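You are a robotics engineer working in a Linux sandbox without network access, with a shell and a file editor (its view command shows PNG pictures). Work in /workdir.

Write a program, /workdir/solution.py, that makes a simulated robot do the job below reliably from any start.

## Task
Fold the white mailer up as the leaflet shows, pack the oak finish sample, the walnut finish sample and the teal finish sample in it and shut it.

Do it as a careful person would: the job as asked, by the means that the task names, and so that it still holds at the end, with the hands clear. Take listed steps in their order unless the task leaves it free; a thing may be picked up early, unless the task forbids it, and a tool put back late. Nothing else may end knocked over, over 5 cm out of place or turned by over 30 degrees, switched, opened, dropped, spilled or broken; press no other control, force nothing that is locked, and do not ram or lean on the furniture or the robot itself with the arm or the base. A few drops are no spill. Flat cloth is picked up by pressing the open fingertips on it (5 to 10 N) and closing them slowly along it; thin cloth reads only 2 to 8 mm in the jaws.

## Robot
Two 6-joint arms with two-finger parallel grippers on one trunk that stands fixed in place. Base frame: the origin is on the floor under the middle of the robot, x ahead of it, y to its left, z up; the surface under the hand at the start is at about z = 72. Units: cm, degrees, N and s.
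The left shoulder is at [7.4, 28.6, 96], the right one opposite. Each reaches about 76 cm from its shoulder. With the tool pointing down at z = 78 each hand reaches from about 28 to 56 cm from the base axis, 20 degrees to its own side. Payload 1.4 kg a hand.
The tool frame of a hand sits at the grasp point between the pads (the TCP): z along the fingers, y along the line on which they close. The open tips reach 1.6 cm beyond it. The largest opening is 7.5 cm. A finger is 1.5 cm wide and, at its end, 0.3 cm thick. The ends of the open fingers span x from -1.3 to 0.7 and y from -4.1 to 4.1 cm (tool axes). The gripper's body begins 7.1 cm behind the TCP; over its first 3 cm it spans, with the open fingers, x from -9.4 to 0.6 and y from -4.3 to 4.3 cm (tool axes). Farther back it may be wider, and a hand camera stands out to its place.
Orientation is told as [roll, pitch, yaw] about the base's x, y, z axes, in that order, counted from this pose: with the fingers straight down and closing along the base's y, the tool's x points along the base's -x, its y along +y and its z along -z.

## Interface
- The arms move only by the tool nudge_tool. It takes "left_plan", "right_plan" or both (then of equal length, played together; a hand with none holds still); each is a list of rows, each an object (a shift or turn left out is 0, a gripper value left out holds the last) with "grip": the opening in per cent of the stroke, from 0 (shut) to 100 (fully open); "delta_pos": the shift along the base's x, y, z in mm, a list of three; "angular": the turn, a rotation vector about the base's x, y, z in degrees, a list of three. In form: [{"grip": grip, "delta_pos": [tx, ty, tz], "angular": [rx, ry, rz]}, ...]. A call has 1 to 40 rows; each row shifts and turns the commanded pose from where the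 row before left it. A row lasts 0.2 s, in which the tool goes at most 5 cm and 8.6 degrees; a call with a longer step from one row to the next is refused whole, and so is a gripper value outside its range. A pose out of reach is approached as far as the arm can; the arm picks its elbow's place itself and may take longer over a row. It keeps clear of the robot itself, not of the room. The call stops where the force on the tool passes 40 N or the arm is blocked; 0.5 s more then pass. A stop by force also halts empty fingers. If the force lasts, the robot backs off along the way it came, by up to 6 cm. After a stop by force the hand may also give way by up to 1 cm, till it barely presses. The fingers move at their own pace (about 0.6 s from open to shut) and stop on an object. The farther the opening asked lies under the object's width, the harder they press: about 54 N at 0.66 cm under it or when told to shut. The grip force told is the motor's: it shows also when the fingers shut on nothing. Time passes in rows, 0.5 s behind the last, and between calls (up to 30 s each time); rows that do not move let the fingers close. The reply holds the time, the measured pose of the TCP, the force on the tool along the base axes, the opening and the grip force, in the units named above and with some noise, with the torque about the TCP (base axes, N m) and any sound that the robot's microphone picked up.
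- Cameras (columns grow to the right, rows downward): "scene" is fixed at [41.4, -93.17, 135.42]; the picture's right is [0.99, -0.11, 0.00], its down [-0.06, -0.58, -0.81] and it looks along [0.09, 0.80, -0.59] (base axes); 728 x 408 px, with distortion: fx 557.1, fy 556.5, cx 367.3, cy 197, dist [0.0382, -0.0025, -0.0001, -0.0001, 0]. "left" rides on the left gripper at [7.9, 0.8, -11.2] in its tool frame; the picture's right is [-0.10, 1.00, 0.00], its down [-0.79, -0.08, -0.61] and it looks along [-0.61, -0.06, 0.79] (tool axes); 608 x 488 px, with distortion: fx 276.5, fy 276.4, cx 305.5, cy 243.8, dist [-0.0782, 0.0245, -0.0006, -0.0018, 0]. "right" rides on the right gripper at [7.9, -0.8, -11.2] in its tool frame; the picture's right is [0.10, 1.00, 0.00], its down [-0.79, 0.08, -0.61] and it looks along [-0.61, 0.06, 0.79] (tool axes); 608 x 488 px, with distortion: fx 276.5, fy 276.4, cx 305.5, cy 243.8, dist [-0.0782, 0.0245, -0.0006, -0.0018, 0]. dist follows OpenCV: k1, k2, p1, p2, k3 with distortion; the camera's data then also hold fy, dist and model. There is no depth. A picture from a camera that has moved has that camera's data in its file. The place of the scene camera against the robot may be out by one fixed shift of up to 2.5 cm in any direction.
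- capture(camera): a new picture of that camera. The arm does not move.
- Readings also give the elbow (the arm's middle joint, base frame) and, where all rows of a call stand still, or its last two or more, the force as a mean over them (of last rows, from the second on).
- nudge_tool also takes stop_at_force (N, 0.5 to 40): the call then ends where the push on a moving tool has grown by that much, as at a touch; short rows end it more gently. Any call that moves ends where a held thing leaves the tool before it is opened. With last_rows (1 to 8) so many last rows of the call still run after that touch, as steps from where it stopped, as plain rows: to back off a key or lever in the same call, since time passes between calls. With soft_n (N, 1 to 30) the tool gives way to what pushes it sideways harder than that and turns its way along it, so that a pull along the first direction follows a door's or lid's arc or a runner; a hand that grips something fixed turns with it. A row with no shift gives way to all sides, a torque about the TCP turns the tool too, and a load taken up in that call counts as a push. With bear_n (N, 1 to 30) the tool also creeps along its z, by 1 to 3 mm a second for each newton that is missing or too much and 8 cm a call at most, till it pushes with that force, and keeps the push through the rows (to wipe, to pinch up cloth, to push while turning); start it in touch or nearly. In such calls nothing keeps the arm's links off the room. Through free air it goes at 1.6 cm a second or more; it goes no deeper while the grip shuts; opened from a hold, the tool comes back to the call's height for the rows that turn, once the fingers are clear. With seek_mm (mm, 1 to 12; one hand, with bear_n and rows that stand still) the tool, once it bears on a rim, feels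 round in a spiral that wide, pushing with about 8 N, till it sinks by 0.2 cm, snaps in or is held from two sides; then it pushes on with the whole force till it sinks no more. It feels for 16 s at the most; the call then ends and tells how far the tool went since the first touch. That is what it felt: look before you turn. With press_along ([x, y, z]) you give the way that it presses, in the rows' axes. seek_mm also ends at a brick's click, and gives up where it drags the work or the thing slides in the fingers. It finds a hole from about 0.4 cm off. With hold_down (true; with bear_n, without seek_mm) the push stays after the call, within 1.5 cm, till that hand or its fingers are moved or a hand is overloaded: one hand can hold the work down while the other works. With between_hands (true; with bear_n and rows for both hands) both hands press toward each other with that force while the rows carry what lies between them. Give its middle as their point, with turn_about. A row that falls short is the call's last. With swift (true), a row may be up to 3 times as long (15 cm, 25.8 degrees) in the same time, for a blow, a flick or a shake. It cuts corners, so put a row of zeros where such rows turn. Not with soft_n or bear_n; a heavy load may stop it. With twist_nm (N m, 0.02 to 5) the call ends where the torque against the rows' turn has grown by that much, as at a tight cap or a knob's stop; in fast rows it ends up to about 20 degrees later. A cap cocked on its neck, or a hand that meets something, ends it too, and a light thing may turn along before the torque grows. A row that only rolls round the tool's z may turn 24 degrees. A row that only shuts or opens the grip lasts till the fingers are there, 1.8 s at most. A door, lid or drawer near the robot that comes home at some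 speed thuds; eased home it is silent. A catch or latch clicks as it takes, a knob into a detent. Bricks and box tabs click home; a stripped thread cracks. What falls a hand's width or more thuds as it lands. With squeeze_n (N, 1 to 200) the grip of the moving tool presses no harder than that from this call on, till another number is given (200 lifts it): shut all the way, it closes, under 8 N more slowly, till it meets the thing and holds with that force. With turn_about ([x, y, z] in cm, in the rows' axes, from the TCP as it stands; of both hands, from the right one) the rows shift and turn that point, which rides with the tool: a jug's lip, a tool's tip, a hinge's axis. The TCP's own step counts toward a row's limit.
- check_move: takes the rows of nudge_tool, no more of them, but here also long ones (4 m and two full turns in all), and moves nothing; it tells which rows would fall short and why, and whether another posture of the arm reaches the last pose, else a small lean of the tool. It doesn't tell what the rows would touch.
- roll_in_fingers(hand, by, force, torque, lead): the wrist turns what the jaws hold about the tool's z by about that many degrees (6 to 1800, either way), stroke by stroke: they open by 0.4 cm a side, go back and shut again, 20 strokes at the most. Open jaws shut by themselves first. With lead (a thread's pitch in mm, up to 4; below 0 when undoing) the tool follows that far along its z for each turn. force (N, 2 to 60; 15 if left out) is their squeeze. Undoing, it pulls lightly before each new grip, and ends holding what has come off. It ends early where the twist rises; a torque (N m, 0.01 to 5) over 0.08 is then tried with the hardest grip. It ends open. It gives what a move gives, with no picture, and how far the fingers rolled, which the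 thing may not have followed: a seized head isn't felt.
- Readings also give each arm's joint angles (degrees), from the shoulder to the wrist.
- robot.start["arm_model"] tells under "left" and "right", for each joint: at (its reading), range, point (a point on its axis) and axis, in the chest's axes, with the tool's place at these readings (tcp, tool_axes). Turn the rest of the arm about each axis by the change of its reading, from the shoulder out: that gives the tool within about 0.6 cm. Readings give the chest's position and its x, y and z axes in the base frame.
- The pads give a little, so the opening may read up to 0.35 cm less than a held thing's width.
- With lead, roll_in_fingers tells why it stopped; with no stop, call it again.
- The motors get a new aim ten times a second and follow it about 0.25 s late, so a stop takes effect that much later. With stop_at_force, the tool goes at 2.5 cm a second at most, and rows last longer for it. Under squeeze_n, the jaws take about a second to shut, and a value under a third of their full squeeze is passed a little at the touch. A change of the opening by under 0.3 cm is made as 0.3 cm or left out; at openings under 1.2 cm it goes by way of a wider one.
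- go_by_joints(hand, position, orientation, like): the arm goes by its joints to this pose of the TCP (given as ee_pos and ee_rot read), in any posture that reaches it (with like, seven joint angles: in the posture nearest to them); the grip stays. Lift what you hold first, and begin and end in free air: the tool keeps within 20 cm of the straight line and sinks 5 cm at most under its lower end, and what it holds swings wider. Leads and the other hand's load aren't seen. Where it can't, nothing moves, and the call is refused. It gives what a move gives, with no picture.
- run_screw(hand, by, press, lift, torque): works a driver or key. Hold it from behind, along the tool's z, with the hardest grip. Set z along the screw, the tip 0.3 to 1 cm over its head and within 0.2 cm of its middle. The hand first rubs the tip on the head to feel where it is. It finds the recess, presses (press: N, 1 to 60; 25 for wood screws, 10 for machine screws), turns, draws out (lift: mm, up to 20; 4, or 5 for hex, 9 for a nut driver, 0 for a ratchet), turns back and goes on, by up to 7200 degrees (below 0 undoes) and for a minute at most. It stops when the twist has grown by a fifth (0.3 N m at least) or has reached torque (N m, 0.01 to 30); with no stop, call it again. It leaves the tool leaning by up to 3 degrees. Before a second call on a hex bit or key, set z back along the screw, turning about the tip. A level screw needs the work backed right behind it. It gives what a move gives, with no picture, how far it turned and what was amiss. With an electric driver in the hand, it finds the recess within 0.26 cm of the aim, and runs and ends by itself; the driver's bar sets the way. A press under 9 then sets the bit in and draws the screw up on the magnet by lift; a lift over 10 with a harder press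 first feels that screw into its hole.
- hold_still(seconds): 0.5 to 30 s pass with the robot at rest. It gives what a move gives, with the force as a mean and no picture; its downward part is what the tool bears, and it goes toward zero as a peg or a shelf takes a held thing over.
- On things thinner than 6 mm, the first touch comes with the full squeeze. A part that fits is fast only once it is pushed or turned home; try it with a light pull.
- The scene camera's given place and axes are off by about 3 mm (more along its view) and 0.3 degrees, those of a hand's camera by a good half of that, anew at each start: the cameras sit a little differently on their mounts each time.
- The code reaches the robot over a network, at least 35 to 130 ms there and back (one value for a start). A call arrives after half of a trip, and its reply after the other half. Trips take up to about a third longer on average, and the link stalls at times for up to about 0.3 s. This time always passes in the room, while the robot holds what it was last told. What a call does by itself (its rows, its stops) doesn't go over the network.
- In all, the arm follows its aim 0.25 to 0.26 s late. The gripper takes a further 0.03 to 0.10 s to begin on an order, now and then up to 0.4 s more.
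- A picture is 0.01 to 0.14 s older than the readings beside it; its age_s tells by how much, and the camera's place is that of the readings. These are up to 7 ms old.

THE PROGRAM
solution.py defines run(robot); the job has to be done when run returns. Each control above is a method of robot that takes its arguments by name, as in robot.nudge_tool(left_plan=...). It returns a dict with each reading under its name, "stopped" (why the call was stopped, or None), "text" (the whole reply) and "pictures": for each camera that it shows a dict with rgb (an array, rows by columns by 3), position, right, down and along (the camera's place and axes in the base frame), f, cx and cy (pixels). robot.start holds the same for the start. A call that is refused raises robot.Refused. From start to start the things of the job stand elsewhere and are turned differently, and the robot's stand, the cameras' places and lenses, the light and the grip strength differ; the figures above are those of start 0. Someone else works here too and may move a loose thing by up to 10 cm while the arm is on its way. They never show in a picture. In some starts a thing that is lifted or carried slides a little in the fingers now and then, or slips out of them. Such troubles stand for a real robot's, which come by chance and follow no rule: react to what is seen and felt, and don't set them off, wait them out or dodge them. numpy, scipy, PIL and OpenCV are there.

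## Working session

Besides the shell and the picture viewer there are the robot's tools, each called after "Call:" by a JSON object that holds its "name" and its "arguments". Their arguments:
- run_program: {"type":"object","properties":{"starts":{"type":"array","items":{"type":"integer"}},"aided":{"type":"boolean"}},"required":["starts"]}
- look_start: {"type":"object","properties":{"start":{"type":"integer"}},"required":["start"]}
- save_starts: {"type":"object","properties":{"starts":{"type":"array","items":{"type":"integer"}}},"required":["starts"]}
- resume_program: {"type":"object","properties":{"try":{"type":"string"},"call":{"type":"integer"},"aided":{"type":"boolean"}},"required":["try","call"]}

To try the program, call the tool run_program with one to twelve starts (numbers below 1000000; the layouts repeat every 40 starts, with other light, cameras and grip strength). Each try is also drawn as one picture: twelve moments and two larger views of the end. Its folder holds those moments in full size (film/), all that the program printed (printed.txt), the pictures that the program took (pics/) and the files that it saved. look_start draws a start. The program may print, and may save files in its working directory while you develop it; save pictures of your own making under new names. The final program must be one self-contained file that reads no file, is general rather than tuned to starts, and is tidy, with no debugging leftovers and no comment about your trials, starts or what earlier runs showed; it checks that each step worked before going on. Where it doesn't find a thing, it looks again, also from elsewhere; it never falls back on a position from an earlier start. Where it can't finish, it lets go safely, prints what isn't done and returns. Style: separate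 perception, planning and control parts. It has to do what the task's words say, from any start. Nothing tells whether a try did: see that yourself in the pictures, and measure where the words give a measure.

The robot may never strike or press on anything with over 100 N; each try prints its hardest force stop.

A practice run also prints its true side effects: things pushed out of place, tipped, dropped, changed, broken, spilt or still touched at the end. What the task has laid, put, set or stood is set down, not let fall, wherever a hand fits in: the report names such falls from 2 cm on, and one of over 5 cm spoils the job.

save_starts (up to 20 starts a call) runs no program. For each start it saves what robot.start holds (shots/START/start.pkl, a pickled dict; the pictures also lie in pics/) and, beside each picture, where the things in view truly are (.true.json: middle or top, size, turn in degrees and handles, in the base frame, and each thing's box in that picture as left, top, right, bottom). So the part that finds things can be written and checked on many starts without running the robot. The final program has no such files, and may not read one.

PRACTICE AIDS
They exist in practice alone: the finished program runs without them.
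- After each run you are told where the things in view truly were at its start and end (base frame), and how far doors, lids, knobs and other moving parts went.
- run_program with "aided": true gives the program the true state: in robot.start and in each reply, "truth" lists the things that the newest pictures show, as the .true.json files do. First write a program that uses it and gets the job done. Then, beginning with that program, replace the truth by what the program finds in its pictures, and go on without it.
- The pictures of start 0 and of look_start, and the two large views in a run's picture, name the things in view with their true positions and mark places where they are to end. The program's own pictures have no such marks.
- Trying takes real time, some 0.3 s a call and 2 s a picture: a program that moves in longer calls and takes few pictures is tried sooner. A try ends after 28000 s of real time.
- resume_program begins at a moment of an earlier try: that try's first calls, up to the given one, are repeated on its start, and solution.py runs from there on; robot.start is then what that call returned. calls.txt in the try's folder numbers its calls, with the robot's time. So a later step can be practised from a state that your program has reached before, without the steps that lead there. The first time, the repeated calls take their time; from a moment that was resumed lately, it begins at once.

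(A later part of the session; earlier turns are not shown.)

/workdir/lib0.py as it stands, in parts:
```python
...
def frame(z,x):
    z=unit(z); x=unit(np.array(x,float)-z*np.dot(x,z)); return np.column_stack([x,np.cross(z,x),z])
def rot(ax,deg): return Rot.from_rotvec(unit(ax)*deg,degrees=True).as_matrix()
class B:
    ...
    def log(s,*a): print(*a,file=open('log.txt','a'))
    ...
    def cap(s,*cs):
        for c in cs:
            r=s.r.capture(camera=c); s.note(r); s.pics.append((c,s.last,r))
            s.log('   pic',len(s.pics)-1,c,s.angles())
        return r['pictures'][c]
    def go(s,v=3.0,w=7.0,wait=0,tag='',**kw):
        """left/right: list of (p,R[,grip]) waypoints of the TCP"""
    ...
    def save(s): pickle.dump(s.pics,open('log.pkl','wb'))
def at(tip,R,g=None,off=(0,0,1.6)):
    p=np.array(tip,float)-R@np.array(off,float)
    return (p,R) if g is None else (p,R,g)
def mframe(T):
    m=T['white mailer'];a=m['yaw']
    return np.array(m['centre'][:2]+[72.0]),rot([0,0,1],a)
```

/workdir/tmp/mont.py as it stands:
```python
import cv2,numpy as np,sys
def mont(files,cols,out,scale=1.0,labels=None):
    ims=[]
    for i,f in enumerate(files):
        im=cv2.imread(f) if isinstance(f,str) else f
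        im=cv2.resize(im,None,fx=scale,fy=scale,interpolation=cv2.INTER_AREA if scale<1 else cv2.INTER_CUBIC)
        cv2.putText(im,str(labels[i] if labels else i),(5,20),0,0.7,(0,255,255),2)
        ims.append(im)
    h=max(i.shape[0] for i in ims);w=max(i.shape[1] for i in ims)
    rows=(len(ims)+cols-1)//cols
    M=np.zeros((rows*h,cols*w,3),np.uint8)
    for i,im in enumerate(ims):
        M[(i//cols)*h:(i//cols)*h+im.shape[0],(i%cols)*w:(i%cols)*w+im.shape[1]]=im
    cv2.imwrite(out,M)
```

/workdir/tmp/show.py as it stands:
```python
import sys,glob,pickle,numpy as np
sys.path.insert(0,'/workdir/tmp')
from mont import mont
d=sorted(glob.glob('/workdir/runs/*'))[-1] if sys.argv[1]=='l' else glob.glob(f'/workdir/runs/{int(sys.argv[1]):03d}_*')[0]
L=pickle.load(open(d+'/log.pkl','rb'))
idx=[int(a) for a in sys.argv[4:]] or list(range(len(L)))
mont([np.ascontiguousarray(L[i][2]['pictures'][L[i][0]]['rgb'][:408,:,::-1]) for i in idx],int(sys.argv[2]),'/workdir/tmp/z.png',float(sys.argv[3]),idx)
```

View /workdir/tmp/z.png

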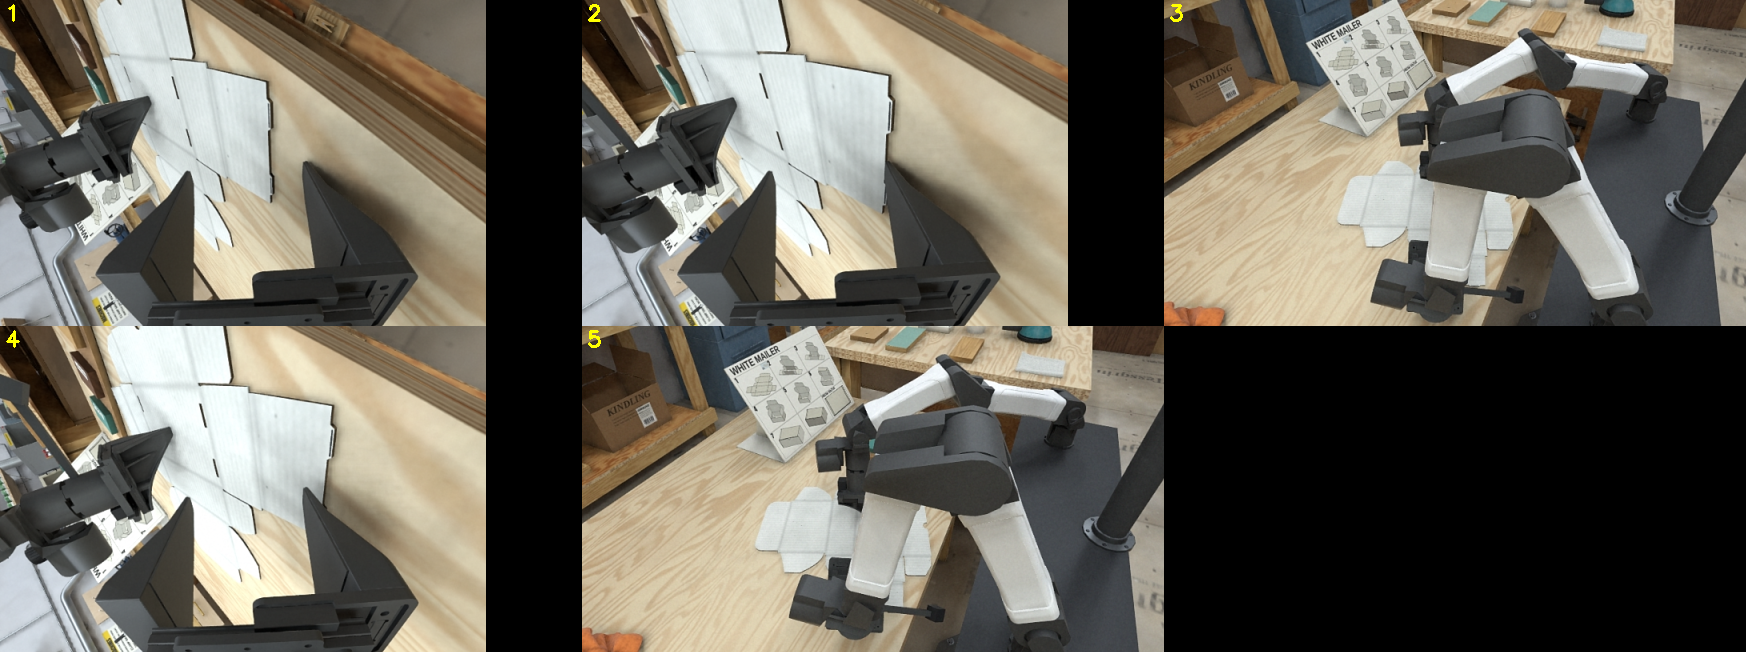

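```bash
cd /workdir; cat > e1.py <<'E'
def run(robot):
    b=B(robot); c,M=mframe(b.T)
    W=lambda u,v,z: c+M@np.array([u,v,z])
    b.cap('scene')
    Rh=M@frame([-0.3,0,-1],[0,-1,0])
    b.go(right=at(W(3,0,10),Rh,0),left=at(W(-27,0,12),M@frame([0,0,-1],[0,-1,0]),100))
    b.go(right=[at(W(3,0,1),Rh),at(W(3,0,-4),Rh)],v=1.5,tag='hold')
    lean=40
    Rl=M@frame([np.sin(np.radians(lean)),0,-np.cos(np.radians(lean))],[0,-1,0])
    off=(0,0,1.6)
    b.go(left=at(W(-26,0,3),Rl,0,off))
    b.go(left=at(W(-25,0,0.2),Rl,None,off),v=1,wait=2,tag='down')
    b.go(left=at(W(-22.5,0,0.1),Rl,None,off),v=0.5,wait=2,tag='push')
    b.cap('left')
    for u,z in [(-22.3,0.6),(-22.1,1.2),(-21.8,2),(-21.2,3),(-20.4,4),(-19.3,5),(-18,6),(-16.5,7)]: b.go(left=at(W(u,0,z),Rl,None,off),v=0.5,tag=f'up{z}')
    b.cap('left')
    b.go(left=at(W(-27,0,4),Rl,None,off),tag='back')
    b.cap('left')
    robot.hold_still(seconds=5)
    b.cap('left')
    b.save()
E
cat lib0.py e1.py > solution.py
```

```text
(no output)
```

Call:
{"name": "run_program", "arguments": {"starts": [21], "aided": true}}

```text
start 21: the program ran to its end; ended at 28 s after 20 calls; force stops 0; side effects: sample mailer is still touched; picture: runs/006_start21/film.png
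truly, at the start (base frame, cm): white mailer middle [40.7, 5.3, 72.1], turned -67.0 degrees; oak finish sample middle [36.9, -24.5, 74.2], turned -94.0 degrees; white mailer inside top [41.0, 5.5, 72.3], turned -67.0 degrees; walnut finish sample middle [45.8, -25.0, 74.2], turned -94.0 degrees; teal finish sample middle [54.8, -25.6, 74.2], turned -94.0 degrees; white mailer front wall middle [32.5, 1.8, 72.1], turned to 0.0 degrees (shut 90.0, open 0.0); white mailer left front ear middle [27.9, 12.9, 72.1], turned to -0.0 degrees (shut 90.0, open 0.0); sample board middle [45.8, -25.0, 72.7], turned -94.0 degrees; white mailer right front ear middle [37.3, -9.2, 72.1], turned to -0.0 degrees (shut 90.0, open 0.0); white mailer left outer wall middle [35.5, 17.3, 72.1], turned to -0.0 degrees (shut 90.0, open 0.0); white mailer right inner wall middle [48.6, -13.3, 72.1], turned to 0.0 degrees (shut 90.0, open 0.0); white mailer left wall top middle [34.1, 20.6, 72.1], turned to 0.0 degrees (shut 90.0, open 0.0); white mailer right wall top middle [47.2, -10.0, 72.1], turned to 0.0 degrees (shut 90.0, open 0.0); white mailer right outer wall middle [45.8, -6.7, 72.1], turned to -0.0 degrees (shut 90.0, open 0.0); white mailer left inner wall middle [32.7, 23.9, 72.1], turned to 0.0 degrees (shut 90.0, open 0.0); white mailer back wall middle [48.9, 8.8, 72.1], turned to -0.0 degrees (shut 90.0, open 0.0)
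truly, at the end (base frame, cm): white mailer middle [40.7, 5.3, 72.1], turned -67.0 degrees; oak finish sample middle [36.9, -24.5, 74.2], turned -94.0 degrees; white mailer inside top [41.0, 5.5, 72.3], turned -67.0 degrees; walnut finish sample middle [45.8, -25.0, 74.2], turned -94.0 degrees; teal finish sample middle [54.8, -25.6, 74.2], turned -94.0 degrees; white mailer right outer wall middle [45.8, -6.7, 72.1], turned to 0.0 degrees (shut 90.0, open 0.0); white mailer left inner wall middle [32.7, 23.9, 72.2], turned to -0.0 degrees (shut 90.0, open 0.0); white mailer back wall middle [48.9, 8.8, 72.1], turned to 0.0 degrees (shut 90.0, open 0.0); white mailer front wall middle [32.5, 1.8, 72.1], turned to 0.0 degrees (shut 90.0, open 0.0); white mailer right back ear middle [53.5, -2.3, 72.1], turned to 0.0 degrees (shut 90.0, open 0.0); white mailer right front ear middle [37.4, -9.2, 72.1], turned to 0.0 degrees (shut 90.0, open 0.0); white mailer right wall top middle [47.3, -10.0, 72.1], turned to -0.0 degrees (shut 90.0, open 0.0); white mailer left wall top middle [34.1, 20.7, 72.2], turned to 0.0 degrees (shut 90.0, open 0.0); white mailer right inner wall middle [48.6, -13.3, 72.1], turned to -0.0 degrees (shut 90.0, open 0.0); white mailer left outer wall middle [35.5, 17.4, 72.2], turned to 0.0 degrees (shut 90.0, open 0.0); white mailer lid middle [56.9, 12.3, 72.1], turned to -0.0 degrees (shut 90.0, open 0.0)
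truly, parts that move: white mailer front wall turns from 90 (shut) to 0 (open) degrees: 0 at the start, 0 to 0 on the way, 0 at the end; white mailer left front ear turns from 90 (shut) to 0 (open) degrees: -0 at the start, -0 to -0 on the way, -0 at the end; white mailer right front ear turns from 90 (shut) to 0 (open) degrees: -0 at the start, -0 to -0 on the way, 0 at the end; white mailer left outer wall turns from 90 (shut) to 0 (open) degrees: -0 at the start, -0 to -0 on the way, 0 at the end; white mailer right inner wall turns from 90 (shut) to 0 (open) degrees: 0 at the start, 0 to 0 on the way, -0 at the end; white mailer left wall top turns from 90 (shut) to 0 (open) degrees: 0 at the start, 0 to 0 on the way, 0 at the end; white mailer right wall top turns from 90 (shut) to 0 (open) degrees: 0 at the start, 0 to 0 on the way, -0 at the end; white mailer right outer wall turns from 90 (shut) to 0 (open) degrees: -0 at the start, -0 to -0 on the way, 0 at the end
```

```bash
cd /workdir; cat $(ls -d runs/* | tail -1)/log.txt; python3 tmp/show.py l 3 0.8 1 2 3
```

```text
   pic 0 scene M[40.7, 5.3, 72.1],-67.0,t0 
 t 2.8  M[40.7, 5.3, 72.1],-67.0,t0  
      l [30.06 30.1  85.46] err [-0.09 -0.05 -0.14] [ 0.4 -0.1 -0.2] F [-1.1, 0.0, 0.8] o 7.51 [ -4   9 124  46  90  19]
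      r [42.34  2.   83.27] err [ 0.29 -0.12 -0.26] [-0.3  0.1 -0.2] F [2.5, 0.7, 0.0] o 0.0 [35 65 41 71 74 12]
hold t 5.5  M[40.7, 5.3, 72.1],-67.0,t0  
      r [42.31  2.27 73.72] err [0.26 0.15 4.19] [ 0.8  1.  -0.4] F [-2.2, -4.4, 11.9] o 0.0 [35 72 49 56 72 13]
 t 7.3  M[40.7, 5.3, 72.1],-67.0,t0  
      l [30.16 30.12 76.32] err [ 0.02 -0.06  0.09] [ 0.4 -0.1  0. ] F [-0.6, 0.4, -0.4] o 0.0 [-26  30 136  16  50  -4]
down t 8.9  M[40.7, 5.3, 72.1],-67.0,t0  
      l [30.64 29.25 73.52] err [ 0.11 -0.01  0.09] [ 0.1 -0.1  0. ] F [-0.7, 1.0, 2.3] o 0.0 [-24  36 136   8  50  -1]
push t 11.2  M[40.7, 5.3, 72.1],-67.0,t0  
      l [31.67 27.55 73.46] err [0.16 0.59 0.13] [0.4 0.1 0.7] F [-2.2, 4.8, 3.4] o 0.0 [-20  36 137   3  50   6]
   pic 1 left M[40.7, 5.3, 72.1],-67.0,t0 
up0.6 t 12.3  M[40.7, 5.3, 72.1],-67.0,t0  
      l [31.49 27.39 73.63] err [-0.09  0.62 -0.2 ] [0.9 0.2 0.3] F [-0.9, 0.3, -1.2] o 0.0 [-19  36 137   4  51   5]
up1.2 t 13.4  M[40.7, 5.3, 72.1],-67.0,t0  
      l [31.68 26.97 74.22] err [ 0.02  0.38 -0.21] [0.8 0.2 0. ] F [0.0, 0.0, -0.7] o 0.0 [-18  34 137   4  51   6]
up2 t 14.4  M[40.7, 5.3, 72.1],-67.0,t0  
      l [31.84 26.43 75.16] err [ 0.06  0.12 -0.07] [0.7 0.1 0. ] F [0.4, -0.6, -0.2] o 0.0 [-17  32 138   5  51   8]
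up3 t 15.6  M[40.7, 5.3, 72.1],-67.0,t0  
      l [32.06 26.01 76.1 ] err [ 0.05  0.25 -0.13] [0.5 0.  0. ] F [-0.7, 0.7, -0.6] o 0.0 [-16  30 138   6  51   9]
up4 t 16.9  M[40.7, 5.3, 72.1],-67.0,t0  
      l [32.29 25.18 76.99] err [-0.04  0.15 -0.24] [0.2 0.2 0.1] F [0.7, 0.4, 0.0] o 0.0 [-14  28 138   7  51  11]
up5 t 18.1  M[40.7, 5.3, 72.1],-67.0,t0  
      l [32.72 24.11 78.17] err [-0.04  0.1  -0.06] [ 0.  -0.1 -0. ] F [0.0, 0.1, 0.5] o 0.0 [-12  25 138   8  51  14]
up6 t 19.5  M[40.7, 5.3, 72.1],-67.0,t0  
      l [33.1  22.78 79.06] err [-0.16 -0.04 -0.17] [-0.4  0.3 -0.1] F [-0.1, 0.4, -1.1] o 0.0 [ -9  23 138   8  51  18]
up7 t 21.0  M[40.7, 5.3, 72.1],-67.0,t0  
      l [33.73 21.36 80.03] err [-0.12 -0.08 -0.2 ] [-0.3  0.3 -0.1] F [-0.1, 0.9, -0.4] o 0.0 [ -6  22 137   8  52  22]
   pic 2 left M[40.7, 5.3, 72.1],-67.0,t0 
back t 22.5  M[40.7, 5.3, 72.1],-67.0,t0  
      l [29.9  31.18 77.04] err [ 0.15  0.08 -0.19] [0.  0.  0.1] F [0.3, -0.9, -0.4] o 0.0 [-28  29 134  20  50  -7]
   pic 3 left M[40.7, 5.3, 72.1],-67.0,t0 
   pic 4 left M[40.7, 5.3, 72.1],-67.0,t0 
```

View /workdir/tmp/z.png

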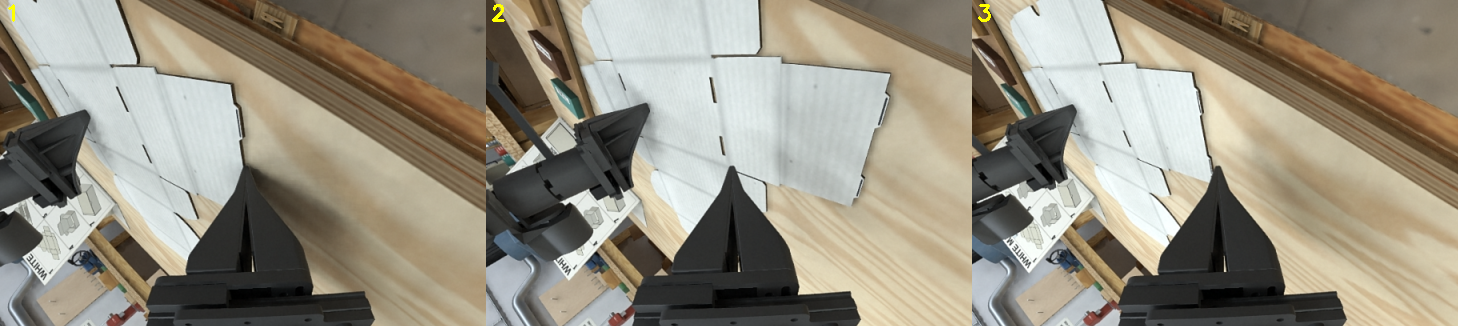

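```bash
cd /workdir; cat > e1.py <<'E'
def run(robot):
    b=B(robot); c,M=mframe(b.T)
    W=lambda u,v,z: c+M@np.array([u,v,z])
    b.cap('scene')
    Rh=M@frame([-0.3,0,-1],[0,-1,0])
    b.go(right=at(W(3,0,10),Rh,0),left=at(W(-27,0,12),M@frame([0,0,-1],[0,-1,0]),100))
    b.go(right=[at(W(3,0,1),Rh),at(W(3,0,-5),Rh)],v=1.5,tag='hold')
    for lean,g,z0,push in [(40,0,0.0,2.2),(15,100,-0.1,2.0),(55,100,0,2.0)]:
        Rl=M@frame([np.sin(np.radians(lean)),0,-np.cos(np.radians(lean))],[0,-1,0])
        off=(0,np.sign(-Rl[2,1])*3.85*g/100,1.6)
        b.go(left=at(W(-26,0,3),Rl,g,off))
        b.go(left=at(W(-25,0,z0),Rl,None,off),v=1,wait=2,tag='down')
        u0=-23.4+push
        b.go(left=at(W(u0,0,z0),Rl,None,off),v=0.5,wait=2,tag='push')
        b.cap('left')
        for du,z in [(0.1,0.4),(0.2,0.8),(0.3,1.3),(0.5,2),(1,3)]: b.go(left=at(W(u0+du,0,z),Rl,None,off),v=0.5,tag=f'up{z}')
        b.cap('left')
        b.go(left=at(W(-27,0,4),Rl,None,off),tag='back')
    b.save()
E
cat lib0.py e1.py > solution.py
```

```text
(no output)
```

Call:
{"name": "run_program", "arguments": {"starts": [21], "aided": true}}

```text
start 21: the program ran to its end; ended at 44 s after 36 calls; force stops 1, the hardest at 40 N; side effects: none; picture: runs/007_start21/film.png
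truly, at the start (base frame, cm): white mailer middle [40.7, 5.3, 72.1], turned -67.0 degrees; oak finish sample middle [36.9, -24.5, 74.2], turned -94.0 degrees; white mailer inside top [41.0, 5.5, 72.3], turned -67.0 degrees; walnut finish sample middle [45.8, -25.0, 74.2], turned -94.0 degrees; teal finish sample middle [54.8, -25.6, 74.2], turned -94.0 degrees; white mailer front wall middle [32.5, 1.8, 72.1], turned to 0.0 degrees (shut 90.0, open 0.0); white mailer left front ear middle [27.9, 12.9, 72.1], turned to -0.0 degrees (shut 90.0, open 0.0); sample board middle [45.8, -25.0, 72.7], turned -94.0 degrees; white mailer right front ear middle [37.3, -9.2, 72.1], turned to -0.0 degrees (shut 90.0, open 0.0); white mailer left outer wall middle [35.5, 17.3, 72.1], turned to -0.0 degrees (shut 90.0, open 0.0); white mailer right inner wall middle [48.6, -13.3, 72.1], turned to 0.0 degrees (shut 90.0, open 0.0); white mailer left wall top middle [34.1, 20.6, 72.1], turned to 0.0 degrees (shut 90.0, open 0.0); white mailer right wall top middle [47.2, -10.0, 72.1], turned to 0.0 degrees (shut 90.0, open 0.0); white mailer right outer wall middle [45.8, -6.7, 72.1], turned to -0.0 degrees (shut 90.0, open 0.0); white mailer left inner wall middle [32.7, 23.9, 72.1], turned to 0.0 degrees (shut 90.0, open 0.0); white mailer back wall middle [48.9, 8.8, 72.1], turned to -0.0 degrees (shut 90.0, open 0.0)
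truly, at the end (base frame, cm): white mailer middle [42.1, 4.3, 72.2], turned -67.0 degrees; oak finish sample middle [36.9, -24.5, 74.2], turned -94.0 degrees; white mailer inside top [42.5, 4.5, 72.3], turned -67.0 degrees; walnut finish sample middle [45.8, -25.0, 74.2], turned -94.0 degrees; teal finish sample middle [54.8, -25.6, 74.2], turned -94.0 degrees; white mailer front wall middle [33.9, 0.8, 72.2], turned to 0.0 degrees (shut 90.0, open 0.0); white mailer back wall middle [50.3, 7.9, 72.2], turned to -0.0 degrees (shut 90.0, open 0.0); white mailer right outer wall middle [47.2, -7.7, 72.2], turned to 0.2 degrees (shut 90.0, open 0.0); white mailer left inner wall middle [34.1, 22.9, 72.3], turned to 0.4 degrees (shut 90.0, open 0.0); white mailer right front ear middle [38.8, -10.1, 72.2], turned to 0.0 degrees (shut 90.0, open 0.0); white mailer right back ear middle [54.9, -3.2, 72.2], turned to 0.0 degrees (shut 90.0, open 0.0); white mailer left wall top middle [35.5, 19.7, 72.2], turned to 0.6 degrees (shut 90.0, open 0.0); white mailer right wall top middle [48.7, -11.0, 72.2], turned to -0.0 degrees (shut 90.0, open 0.0); white mailer left outer wall middle [36.9, 16.4, 72.2], turned to 0.3 degrees (shut 90.0, open 0.0); white mailer right inner wall middle [50.0, -14.2, 72.2], turned to -0.0 degrees (shut 90.0, open 0.0); white mailer left front ear middle [29.3, 11.9, 72.2], turned to 0.0 degrees (shut 90.0, open 0.0)
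truly, parts that move: white mailer front wall turns from 90 (shut) to 0 (open) degrees: 0 at the start, 0 to 0 on the way, 0 at the end; white mailer left front ear turns from 90 (shut) to 0 (open) degrees: -0 at the start, -0 to -0 on the way, 0 at the end; white mailer right front ear turns from 90 (shut) to 0 (open) degrees: -0 at the start, -0 to -0 on the way, 0 at the end; white mailer left outer wall turns from 90 (shut) to 0 (open) degrees: -0 at the start, -0 to 1 on the way, 0.3 at the end; white mailer right inner wall turns from 90 (shut) to 0 (open) degrees: 0 at the start, 0 to 0 on the way, -0 at the end; white mailer left wall top turns from 90 (shut) to 0 (open) degrees: 0 at the start, 0 to 0.6 on the way, 0.6 at the end; white mailer right wall top turns from 90 (shut) to 0 (open) degrees: 0 at the start, 0 to 0 on the way, -0 at the end; white mailer right outer wall turns from 90 (shut) to 0 (open) degrees: -0 at the start, -0.1 to 0.2 on the way, 0.2 at the end
```

```bash
cd /workdir; cat $(ls -d runs/* | tail -1)/log.txt | sed 's/M\[40.7, 5.3, 72.1\],-67.0,t0//' | cut -c1-100; python3 tmp/show.py l 3 0.8 1 2 3 4 5 6
```

```text
   pic 0 scene  
 t 2.8    
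      l [30.06 30.1  85.46] err [-0.09 -0.05 -0.14] [ 0.4 -0.1 -0.2] F [-1.1, 0.0, 0.8] o 7.51 [ -4 
      r [42.34  2.   83.27] err [ 0.29 -0.12 -0.26] [-0.3  0.1 -0.2] F [2.5, 0.7, 0.0] o 0.0 [35 65 
hold t 5.5    
      r [42.34  2.29 73.65] err [0.29 0.17 5.12] [ 0.9  1.5 -0.5] F [-2.7, -5.7, 14.5] o 0.0 [34 72 
 t 7.3    
      l [30.16 30.12 76.32] err [ 0.02 -0.06  0.09] [ 0.4 -0.1  0. ] F [-0.6, 0.4, -0.4] o 0.0 [-26 
down t 9.1    
      l [30.62 29.33 73.53] err [0.09 0.07 0.3 ] [ 0.1  0.1 -0. ] F [-0.9, 1.7, 3.2] o 0.0 [-24  37 
push t 11.8    
      l [31.84 27.51 73.45] err [-0.17  1.75  0.22] [1.3 1.7 2.4] F [-6.9, 15.8, 16.1] o 0.0 [-19  3
   pic 1 left  
up0.4 t 12.7  M[40.8, 5.2, 72.2],-67.0,t0  
      l [31.82 27.26 73.47] err [-0.23  1.59 -0.16] [2.7 1.5 1.4] F [-3.8, 8.0, 4.5] o 0.0 [-18  35 
up0.8 t 13.6  M[40.9, 5.1, 72.1],-66.0,t0  
      l [31.83 27.21 73.48] err [-0.26  1.63 -0.55] [3.2 1.5 1.1] F [-3.2, 8.6, 4.0] o 0.0 [-17  35 
up1.3 t 14.6  M[40.9, 5.1, 72.1],-66.0,t0  
      l [31.67 27.12 73.52] err [-0.46  1.63 -1.01] [4.6 1.7 0.5] F [-2.8, 6.8, -1.0] o 0.0 [-16  34
up2 t 15.7  M[40.9, 5.1, 72.1],-66.0,t0  
      l [31.89 25.55 74.84] err [-0.32  0.25 -0.39] [ 0.9  0.7 -0.2] F [-0.2, 0.5, -0.4] o 0.0 [-15 
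up3 t 16.9  M[40.9, 5.1, 72.1],-66.0,t0  
      l [32.43 25.03 75.95] err [ 0.02  0.19 -0.28] [0.6 0.1 0. ] F [0.7, 0.4, -0.1] o 0.0 [-14  30 
   pic 2 left M[40.9, 5.1, 72.1],-66.0,t0 
back t 18.3  M[40.9, 5.1, 72.1],-66.0,t0  
      l [29.73 31.07 77.37] err [-0.02 -0.03  0.14] [-0.1  0.2 -0. ] F [-0.8, -1.6, 0.7] o 0.0 [-28 
 t 19.8  M[40.9, 5.1, 72.1],-66.0,t0  
      l [31.86 26.06 77.51] err [ 0.03 -0.13 -0.03] [ 0.  -0.  -0.2] F [-0.4, -0.3, 0.0] o 7.45 [ -4
down t 21.6  M[40.9, 5.1, 72.1],-66.0,t0  
      l [32.35 25.17 74.59] err [ 0.13 -0.1   0.15] [-0.2 -0.1 -0.2] F [0.4, 0.1, 0.6] o 7.45 [ -2  
push t 24.2  M[40.9, 5.1, 72.1],-66.0,t0  
      l [33.03 23.38 74.32] err [-0.6   1.42 -0.12] [3.6 1.4 0. ] F [-1.2, 3.4, 4.0] o 7.49 [  4  30
   pic 3 left M[40.9, 5.1, 72.1],-66.0,t0 
up0.4 t 25.4  M[40.9, 5.1, 72.1],-66.0,t0  
      l [32.85 23.3  74.33] err [-0.82  1.44 -0.61] [ 3.7  1.9 -0.2] F [-1.6, 3.6, -0.1] o 7.49 [  4
up0.8 t 26.3  M[40.9, 5.1, 72.1],-66.0,t0 low=1 
      l [32.68 23.22 74.63] err [-1.03  1.45 -0.71] [ 3.7  2.3 -0.2] F [-0.9, 2.7, -0.1] o 7.49 [  4
up1.3 t 27.3  M[40.9, 5.1, 72.1],-66.0,t0 low=1 lwt=1 
      l [33.39 21.96 75.63] err [-0.36  0.28 -0.21] [ 1.1  1.1 -0.3] F [0.5, -0.3, -0.8] o 7.45 [  5
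up2 t 28.3  M[40.9, 5.1, 72.1],-66.0,t0 low=1 lwt=1 
      l [33.87 21.7  76.29] err [ 0.05  0.2  -0.25] [ 0.7  0.3 -0. ] F [-0.4, -1.0, -0.8] o 7.45 [  
up3 t 29.6  M[40.9, 5.1, 72.1],-66.0,t0 low=1 lwt=1 
      l [34.11 21.24 77.29] err [ 0.09  0.2  -0.25] [ 0.6  0.3 -0.1] F [-0.4, -0.7, -1.1] o 7.45 [  
   pic 4 left M[40.9, 5.1, 72.1],-66.0,t0 low=1 lwt=1
back t 31.0  M[40.9, 5.1, 72.1],-66.0,t0 low=1 lwt=1 
      l [31.84 27.26 78.53] err [ 0.4   0.15 -0.01] [ 0.4  0.1 -0.1] F [0.1, 0.2, -1.1] o 7.45 [ -6 
 t 32.8  M[40.9, 5.1, 72.1],-66.0,t0 low=1 lwt=1 
      l [31.16 28.46 79.06] err [ 0.27  0.05 -0.01] [ 0.2  0.1 -0. ] F [-0.5, -0.6, 0.2] o 7.45 [-28
down t 34.6  M[40.9, 5.1, 72.1],-66.0,t0 low=1 lwt=1 
      l [31.68 27.83 76.47] err [0.4  0.34 0.4 ] [0.3 0.3 0.5] F [-1.0, 2.4, 4.2] o 7.45 [-26  38 13
push t 37.0 stopped in row 9 (left hand): the force on the tool passed its limit at 40 N (the readin
      l [33.02 26.34 76.28] err [0.33 2.17 0.21] [2.3 1.8 3. ] F [0.0, 0.5, 0.5] o 7.45 [-22  36 136
   pic 5 left M[40.9, 5.1, 72.1],-66.0,t0 low=1 lwt=1
up0.4 t 38.8  M[41.6, 4.3, 72.2],-66.0,t0 lwt=1 
      l [32.8  24.4  76.38] err [ 0.07  0.32 -0.09] [0.5 0.  0. ] F [-1.1, 1.6, 0.5] o 7.47 [-19  37
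up0.8 t 39.7  M[41.9, 4.3, 72.3],-66.0,t1 bw=1 lwt=1 
      l [32.8  24.23 76.61] err [ 0.03  0.24 -0.26] [ 0.7 -0.  -0.1] F [0.1, 0.9, -0.7] o 7.47 [-18 
up1.3 t 40.7  M[42.1, 4.3, 72.2],-67.0,t0 lwt=1 
      l [32.77 24.11 77.01] err [-0.04  0.21 -0.36] [ 0.6  0.  -0.1] F [0.1, -0.3, -1.0] o 7.45 [-18
up2 t 41.8  M[42.1, 4.3, 72.2],-67.0,t0 lwt=1 
      l [32.92 23.93 77.76] err [ 0.04  0.22 -0.31] [ 0.6 -0.1 -0.1] F [0.1, 0.4, -0.8] o 7.45 [-18 
up3 t 43.0  M[42.1, 4.3, 72.2],-67.0,t0 lwt=1 
      l [33.18 23.45 78.9 ] err [ 0.1   0.2  -0.17] [ 0.4 -0.2 -0.1] F [0.0, 0.6, -0.2] o 7.45 [-16 
   pic 6 left M[42.1, 4.3, 72.2],-67.0,t0 lwt=1
back t 44.4  M[42.1, 4.3, 72.2],-67.0,t0 lwt=1 
      l [30.32 29.13 80.15] err [-0.18 -0.2   0.08] [-0.3 -0.3 -0.1] F [0.1, -0.5, 0.6] o 7.45 [-30 
```

View /workdir/tmp/z.png

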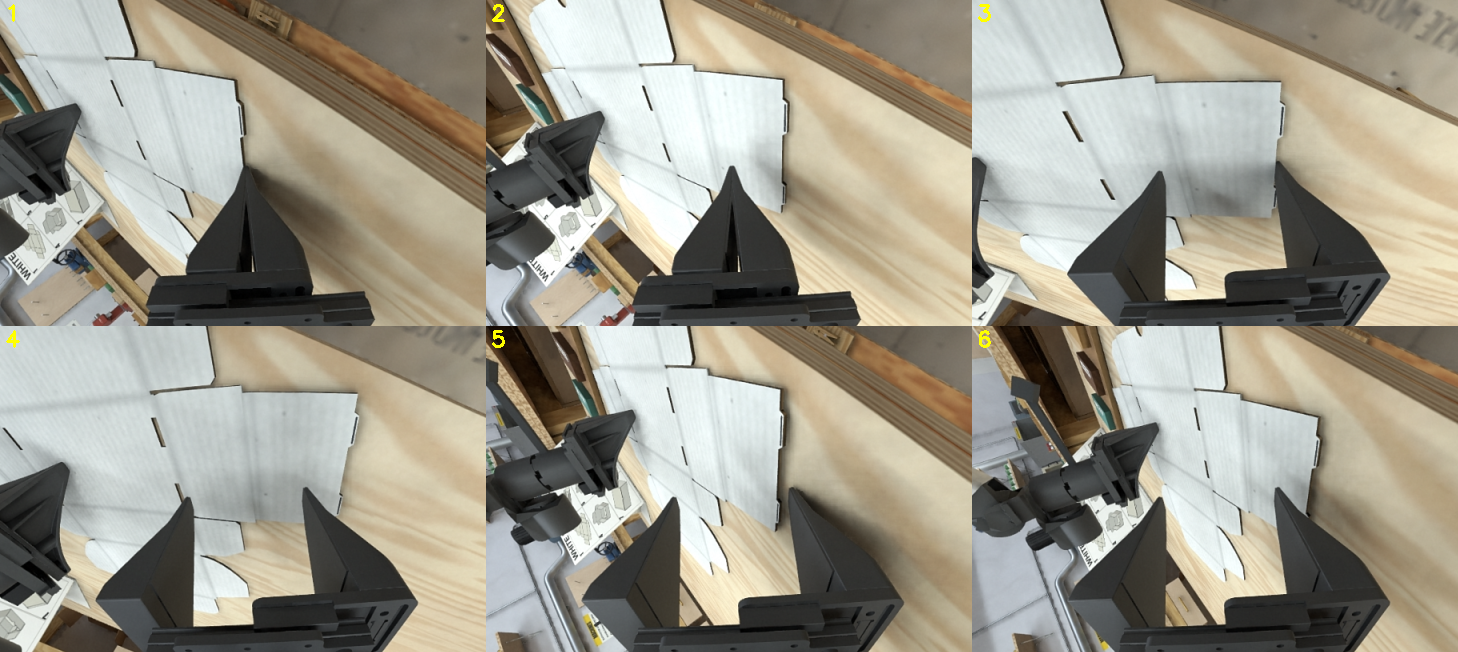

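```bash
cd /workdir; cat > e1.py <<'E'
def run(robot):
    b=B(robot); c,M=mframe(b.T)
    W=lambda u,v,z: c+M@np.array([u,v,z])
    b.cap('scene')
    Rh=M@frame([-0.3,0,-1],[0,-1,0])
    b.go(right=at(W(3,0,10),Rh,0),left=at(W(-27,0,12),M@frame([0,0,-1],[0,-1,0]),100))
    b.go(right=[at(W(3,0,1),Rh),at(W(3,0,-5),Rh)],v=1.5,tag='hold')
    for lean,g,z0,push,xd in [(0,0,-0.1,1.8,[0,-1,0]),(10,0,-0.1,1.8,[0,-1,0]),(0,100,-0.1,1.5,[0,-1,0]),(0,0,-0.1,1.5,[1,0,0])]:
        Rl=M@frame([np.sin(np.radians(lean)),0,-np.cos(np.radians(lean))],xd)
        off=(0,np.sign((M.T@Rl)[0,1])*-3.85*g/100,1.6)
        if g: Rl=M@frame([-0.0,0,-1],xd)@rot([1,0,0],3*np.sign(off[1]))
        if xd[0]: Rl=M@frame([0,0,-1],[-1,0,0])
        b.go(left=at(W(-26,0,3),Rl,g,off))
        b.go(left=at(W(-25,0,z0),Rl,None,off),v=1,wait=2,tag='down')
        u0=-23.4+push
        b.go(left=at(W(u0,0,z0),Rl,None,off),v=0.5,wait=2,tag='push')
        b.cap('left')
        b.go(left=at(W(u0+0.5,0,3),Rl,None,off),v=3.1,tag=f'up')
        b.cap('left')
        b.go(left=at(W(-27,0,4),Rl,None,off),tag='back')
    b.save()
E
cat lib0.py e1.py > solution.py
```

```text
(no output)
```

Call:
{"name": "run_program", "arguments": {"starts": [21], "aided": true}}

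```text
start 21: the program ran to its end; ended at 39 s after 31 calls; force stops 0; side effects: sample mailer is still touched; picture: runs/008_start21/film.png
truly, at the start (base frame, cm): white mailer middle [40.7, 5.3, 72.1], turned -67.0 degrees; oak finish sample middle [36.9, -24.5, 74.2], turned -94.0 degrees; white mailer inside top [41.0, 5.5, 72.3], turned -67.0 degrees; walnut finish sample middle [45.8, -25.0, 74.2], turned -94.0 degrees; teal finish sample middle [54.8, -25.6, 74.2], turned -94.0 degrees; white mailer front wall middle [32.5, 1.8, 72.1], turned to 0.0 degrees (shut 90.0, open 0.0); white mailer left front ear middle [27.9, 12.9, 72.1], turned to -0.0 degrees (shut 90.0, open 0.0); sample board middle [45.8, -25.0, 72.7], turned -94.0 degrees; white mailer right front ear middle [37.3, -9.2, 72.1], turned to -0.0 degrees (shut 90.0, open 0.0); white mailer left outer wall middle [35.5, 17.3, 72.1], turned to -0.0 degrees (shut 90.0, open 0.0); white mailer right inner wall middle [48.6, -13.3, 72.1], turned to 0.0 degrees (shut 90.0, open 0.0); white mailer left wall top middle [34.1, 20.6, 72.1], turned to 0.0 degrees (shut 90.0, open 0.0); white mailer right wall top middle [47.2, -10.0, 72.1], turned to 0.0 degrees (shut 90.0, open 0.0); white mailer right outer wall middle [45.8, -6.7, 72.1], turned to -0.0 degrees (shut 90.0, open 0.0); white mailer left inner wall middle [32.7, 23.9, 72.1], turned to 0.0 degrees (shut 90.0, open 0.0); white mailer back wall middle [48.9, 8.8, 72.1], turned to -0.0 degrees (shut 90.0, open 0.0)
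truly, at the end (base frame, cm): white mailer middle [40.7, 5.3, 72.1], turned -67.0 degrees; white mailer inside top [41.1, 5.5, 72.3], turned -67.0 degrees; walnut finish sample middle [45.8, -25.0, 74.2], turned -94.0 degrees; teal finish sample middle [54.8, -25.6, 74.2], turned -94.0 degrees; white mailer left inner wall middle [32.7, 23.9, 72.3], turned to 1.0 degrees (shut 90.0, open 0.0); white mailer right outer wall middle [45.9, -6.7, 72.2], turned to 0.0 degrees (shut 90.0, open 0.0); white mailer back wall middle [48.9, 8.8, 72.1], turned to 0.0 degrees (shut 90.0, open 0.0); white mailer front wall middle [32.5, 1.8, 72.1], turned to 0.0 degrees (shut 90.0, open 0.0); white mailer left wall top middle [34.1, 20.7, 72.2], turned to 0.9 degrees (shut 90.0, open 0.0); white mailer right back ear middle [53.5, -2.2, 72.2], turned to 0.0 degrees (shut 90.0, open 0.0); white mailer right front ear middle [37.4, -9.2, 72.2], turned to 0.0 degrees (shut 90.0, open 0.0); white mailer right wall top middle [47.3, -10.0, 72.2], turned to -0.0 degrees (shut 90.0, open 0.0); white mailer left outer wall middle [35.5, 17.4, 72.2], turned to 0.0 degrees (shut 90.0, open 0.0); white mailer right inner wall middle [48.7, -13.3, 72.2], turned to -0.0 degrees (shut 90.0, open 0.0); white mailer left back ear middle [44.0, 19.8, 72.1], turned to 0.0 degrees (shut 90.0, open 0.0); white mailer lid middle [56.9, 12.3, 72.1], turned to -0.0 degrees (shut 90.0, open 0.0)
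truly, parts that move: white mailer front wall turns from 90 (shut) to 0 (open) degrees: 0 at the start, 0 to 0 on the way, 0 at the end; white mailer left front ear turns from 90 (shut) to 0 (open) degrees: -0 at the start, -0 to -0 on the way, -0 at the end; white mailer right front ear turns from 90 (shut) to 0 (open) degrees: -0 at the start, -0 to -0 on the way, 0 at the end; white mailer left outer wall turns from 90 (shut) to 0 (open) degrees: -0 at the start, -0 to 7 on the way, 0 at the end; white mailer right inner wall turns from 90 (shut) to 0 (open) degrees: 0 at the start, 0 to 0 on the way, -0 at the end; white mailer left wall top turns from 90 (shut) to 0 (open) degrees: 0 at the start, 0 to 6.5 on the way, 0.9 at the end; white mailer right wall top turns from 90 (shut) to 0 (open) degrees: 0 at the start, 0 to 0 on the way, -0 at the end; white mailer right outer wall turns from 90 (shut) to 0 (open) degrees: -0 at the start, -0 to -0 on the way, 0 at the end
```

```bash
cd /workdir; cat $(ls -d runs/* | tail -1)/log.txt | sed 's/M\[40.7, 5.3, 72.1\],-67.0,t0//' | cut -c1-100; python3 tmp/show.py l 4 0.7 1 2 3 4 5 6 7 8
```

```text
   pic 0 scene  
 t 2.8    
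      l [30.03 30.09 85.48] err [-0.12 -0.06 -0.12] [ 0.2 -0.1 -0.1] F [1.1, 0.2, 0.8] o 7.51 [ -4  
      r [42.32  1.99 83.38] err [ 0.27 -0.13 -0.15] [-0.1 -0.  -0.4] F [-2.1, -2.2, -0.1] o 0.0 [35 
hold t 5.4    
      r [42.29  2.25 73.66] err [0.24 0.13 5.13] [ 1.3  1.6 -0.7] F [-1.9, -3.9, 14.7] o 0.0 [34 72 
 t 6.8    
      l [30.67 29.35 76.72] err [0.13 0.12 0.12] [ 0.1 -0.1  0. ] F [0.0, -0.6, 1.2] o 0.0 [ -2  24 
down t 8.6    
      l [31.   28.37 73.65] err [0.07 0.06 0.15] [ 0.1  0.3 -0. ] F [-1.8, 0.9, 1.0] o 0.0 [  0  30 
push t 11.1    
      l [31.6  26.89 73.7 ] err [-0.66  1.71  0.2 ] [ 3.9  1.6 -0.4] F [-2.2, 4.9, 2.1] o 0.0 [  5  
   pic 1 left  
up t 12.3   liw=5 low=7 lwt=5 
      l [31.73 26.52 76.52] err [-0.73  1.8  -0.08] [ 4.   1.5 -0.5] F [-1.1, 2.3, -0.8] o 0.0 [  6 
   pic 2 left  liw=5 low=7 lwt=5
back t 13.4    
      l [30.09 30.45 77.77] err [-0.06  0.3   0.17] [0.6 0.3 0.2] F [1.3, 0.0, -0.7] o 0.0 [ -4  21 
 t 14.6    
      l [30.52 29.48 76.89] err [ 0.09 -0.01  0.31] [ 0.  -0.1 -0. ] F [2.4, -0.3, -0.6] o 0.0 [ -8 
down t 16.4    
      l [30.86 28.74 73.7 ] err [0.04 0.17 0.22] [-0.  -0.2 -0.2] F [-1.0, 0.6, 0.0] o 0.0 [ -6  29 
push t 18.8    
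      l [31.5  26.97 73.61] err [-0.65  1.53  0.13] [ 3.3  1.4 -0.3] F [-2.3, 5.4, 3.7] o 0.0 [ -1  
   pic 3 left  
up t 20.0   liw=6 low=5 lwt=6 
      l [31.64 26.64 76.28] err [-0.71  1.66 -0.3 ] [ 4.1  1.4 -0.4] F [-0.2, 3.3, -0.5] o 0.0 [  0 
   pic 4 left  liw=6 low=5 lwt=6
back t 21.2    
      l [30.35 30.51 77.7 ] err [0.31 0.1  0.12] [ 0.4 -0.2 -0.1] F [0.1, -0.7, 0.5] o 0.0 [-10  20 
 t 22.2    
      l [32.36 25.6  76.96] err [ 0.35 -0.17  0.16] [-0.3 -0.4 -0.4] F [-1.6, -0.3, 1.1] o 7.45 [  4
down t 24.1    
      l [32.57 24.9  73.86] err [0.17 0.05 0.16] [ 0.   0.  -0.3] F [-1.0, -0.2, 2.7] o 7.47 [  5  3
push t 26.5   liw=1 lwt=1 
      l [33.07 23.4  73.86] err [-0.54  1.4   0.16] [ 2.9  1.3 -0.5] F [-2.3, 4.8, 2.9] o 7.49 [  9 
   pic 5 left  liw=1 lwt=1
up t 27.7   liw=4 low=7 lwt=5 
      l [33.2  23.11 76.24] err [-0.61  1.57 -0.56] [ 3.3  1.7 -0.7] F [-0.5, 1.7, -0.3] o 7.49 [ 10
   pic 6 left  liw=4 low=7 lwt=5
back t 28.9   liw=0 
      l [31.73 26.66 77.66] err [ 0.11 -0.03 -0.14] [ 0.5  0.  -0.1] F [0.1, -0.6, -0.4] o 7.45 [  2
 t 32.1   liw=0 
      l [30.61 29.32 76.64] err [0.07 0.09 0.04] [-0.1  0.2  0.2] F [-1.1, 0.0, 1.2] o 0.0 [ 10  21 
down t 34.0   liw=0 
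      l [30.99 28.36 73.57] err [0.06 0.05 0.07] [-0.1  0.2 -0.1] F [0.3, -0.1, 0.8] o 0.0 [ 12  28 
push t 36.4   liw=1 lwt=1 
      l [31.09 27.39 73.8 ] err [-1.05  1.93  0.3 ] [4.3 2.5 0.3] F [-1.1, 5.0, -0.1] o 0.0 [ 16  31
   pic 7 left  liw=1 lwt=1
up t 37.6   liw=1 lwt=1 
      l [32.74 25.23 76.65] err [0.4  0.23 0.05] [ 0.7 -0.  -0.3] F [1.1, 0.5, -1.3] o 0.0 [ 18  26 
   pic 8 left  liw=1 lwt=1
back t 38.8   liw=1 lwt=1 
      l [30.59 30.3  77.72] err [0.44 0.15 0.12] [ 0.4 -0.2  0.1] F [0.8, -0.6, -0.7] o 0.0 [  8  18
```

View /workdir/tmp/z.png

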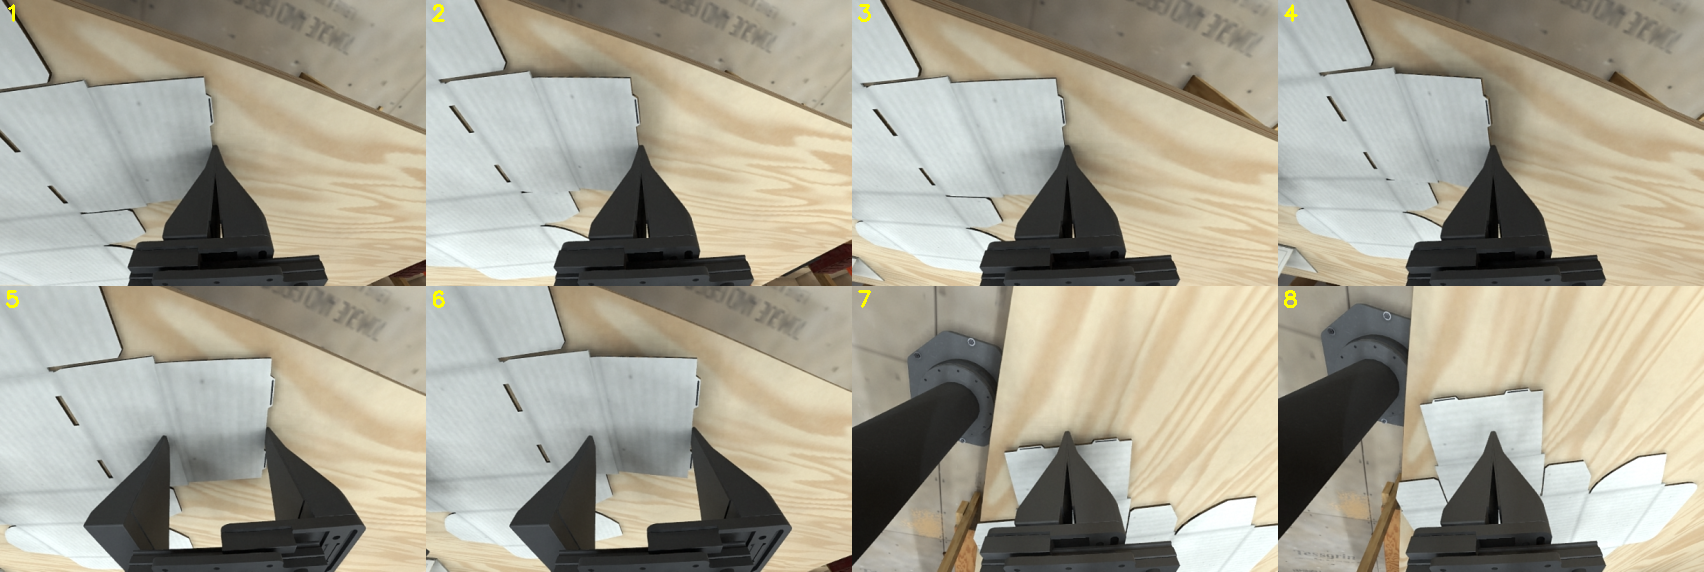

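```bash
cd /workdir
cat > e1.py <<'E'
def run(robot):
    b=B(robot); c,M=mframe(b.T)
    W=lambda u,v,z: c+M@np.array([u,v,z])
    b.cap('scene')
    Rh=M@frame([-0.1,-0.35,-1],[1,0,0])
    Rl=M@frame([0,0.12,-1],[-1,0,0])
    b.go(right=at(W(1,3,10),Rh,0),left=at(W(-3,-14,12),Rl,0))
    b.go(right=[at(W(1,3,1),Rh),at(W(1,3,-5),Rh)],v=1.5,tag='hold')
    b.go(left=at(W(-3,-14,3),Rl))
    b.go(left=at(W(-3,-13.5,-0.1),Rl),v=1,wait=2,tag='down')
    def arc(a,r): return at(W(-3,-5.65-r*np.cos(np.radians(a)),r*np.sin(np.radians(a))),Rl)
    b.go(left=arc(-1,6.48-1.8),v=0.5,wait=2,tag='push')
    b.cap('left')
    for a in (20,40,60): 
        b.go(left=[at(W(-3,-5.65-6.48*np.cos(np.radians(x))+1.8,6.48*np.sin(np.radians(x))),Rl) for x in (a-10,a)],tag=f'up{a}')
    b.cap('left','right')
    b.go(left=at(W(-3,-15,8),Rl),tag='back')
    b.cap('left')
    Rl=M@frame([0,0.5,-1],[-1,0,0])
    for a in (45,60,75,90,105,120,135):
        b.go(left=[at(W(-3,-14,4),Rl),at(W(-3,-13,0.8),Rl)])
        b.go(left=[at(W(-3,-11,0.8),Rl)]+[arc(x,5) for x in np.arange(15,a+1,15)],tag=f'fold{a}',wait=2)
        b.cap('left')
        b.go(left=[arc(x,5) for x in np.arange(a-15,14,-15)]+[at(W(-3,-14,1.5),Rl)],tag='rel')
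        b.log(robot.hold_still(seconds=3)['t']); b.cap('left')
    b.save()
E
cat lib0.py e1.py > solution.py
```

```text
(no output)
```

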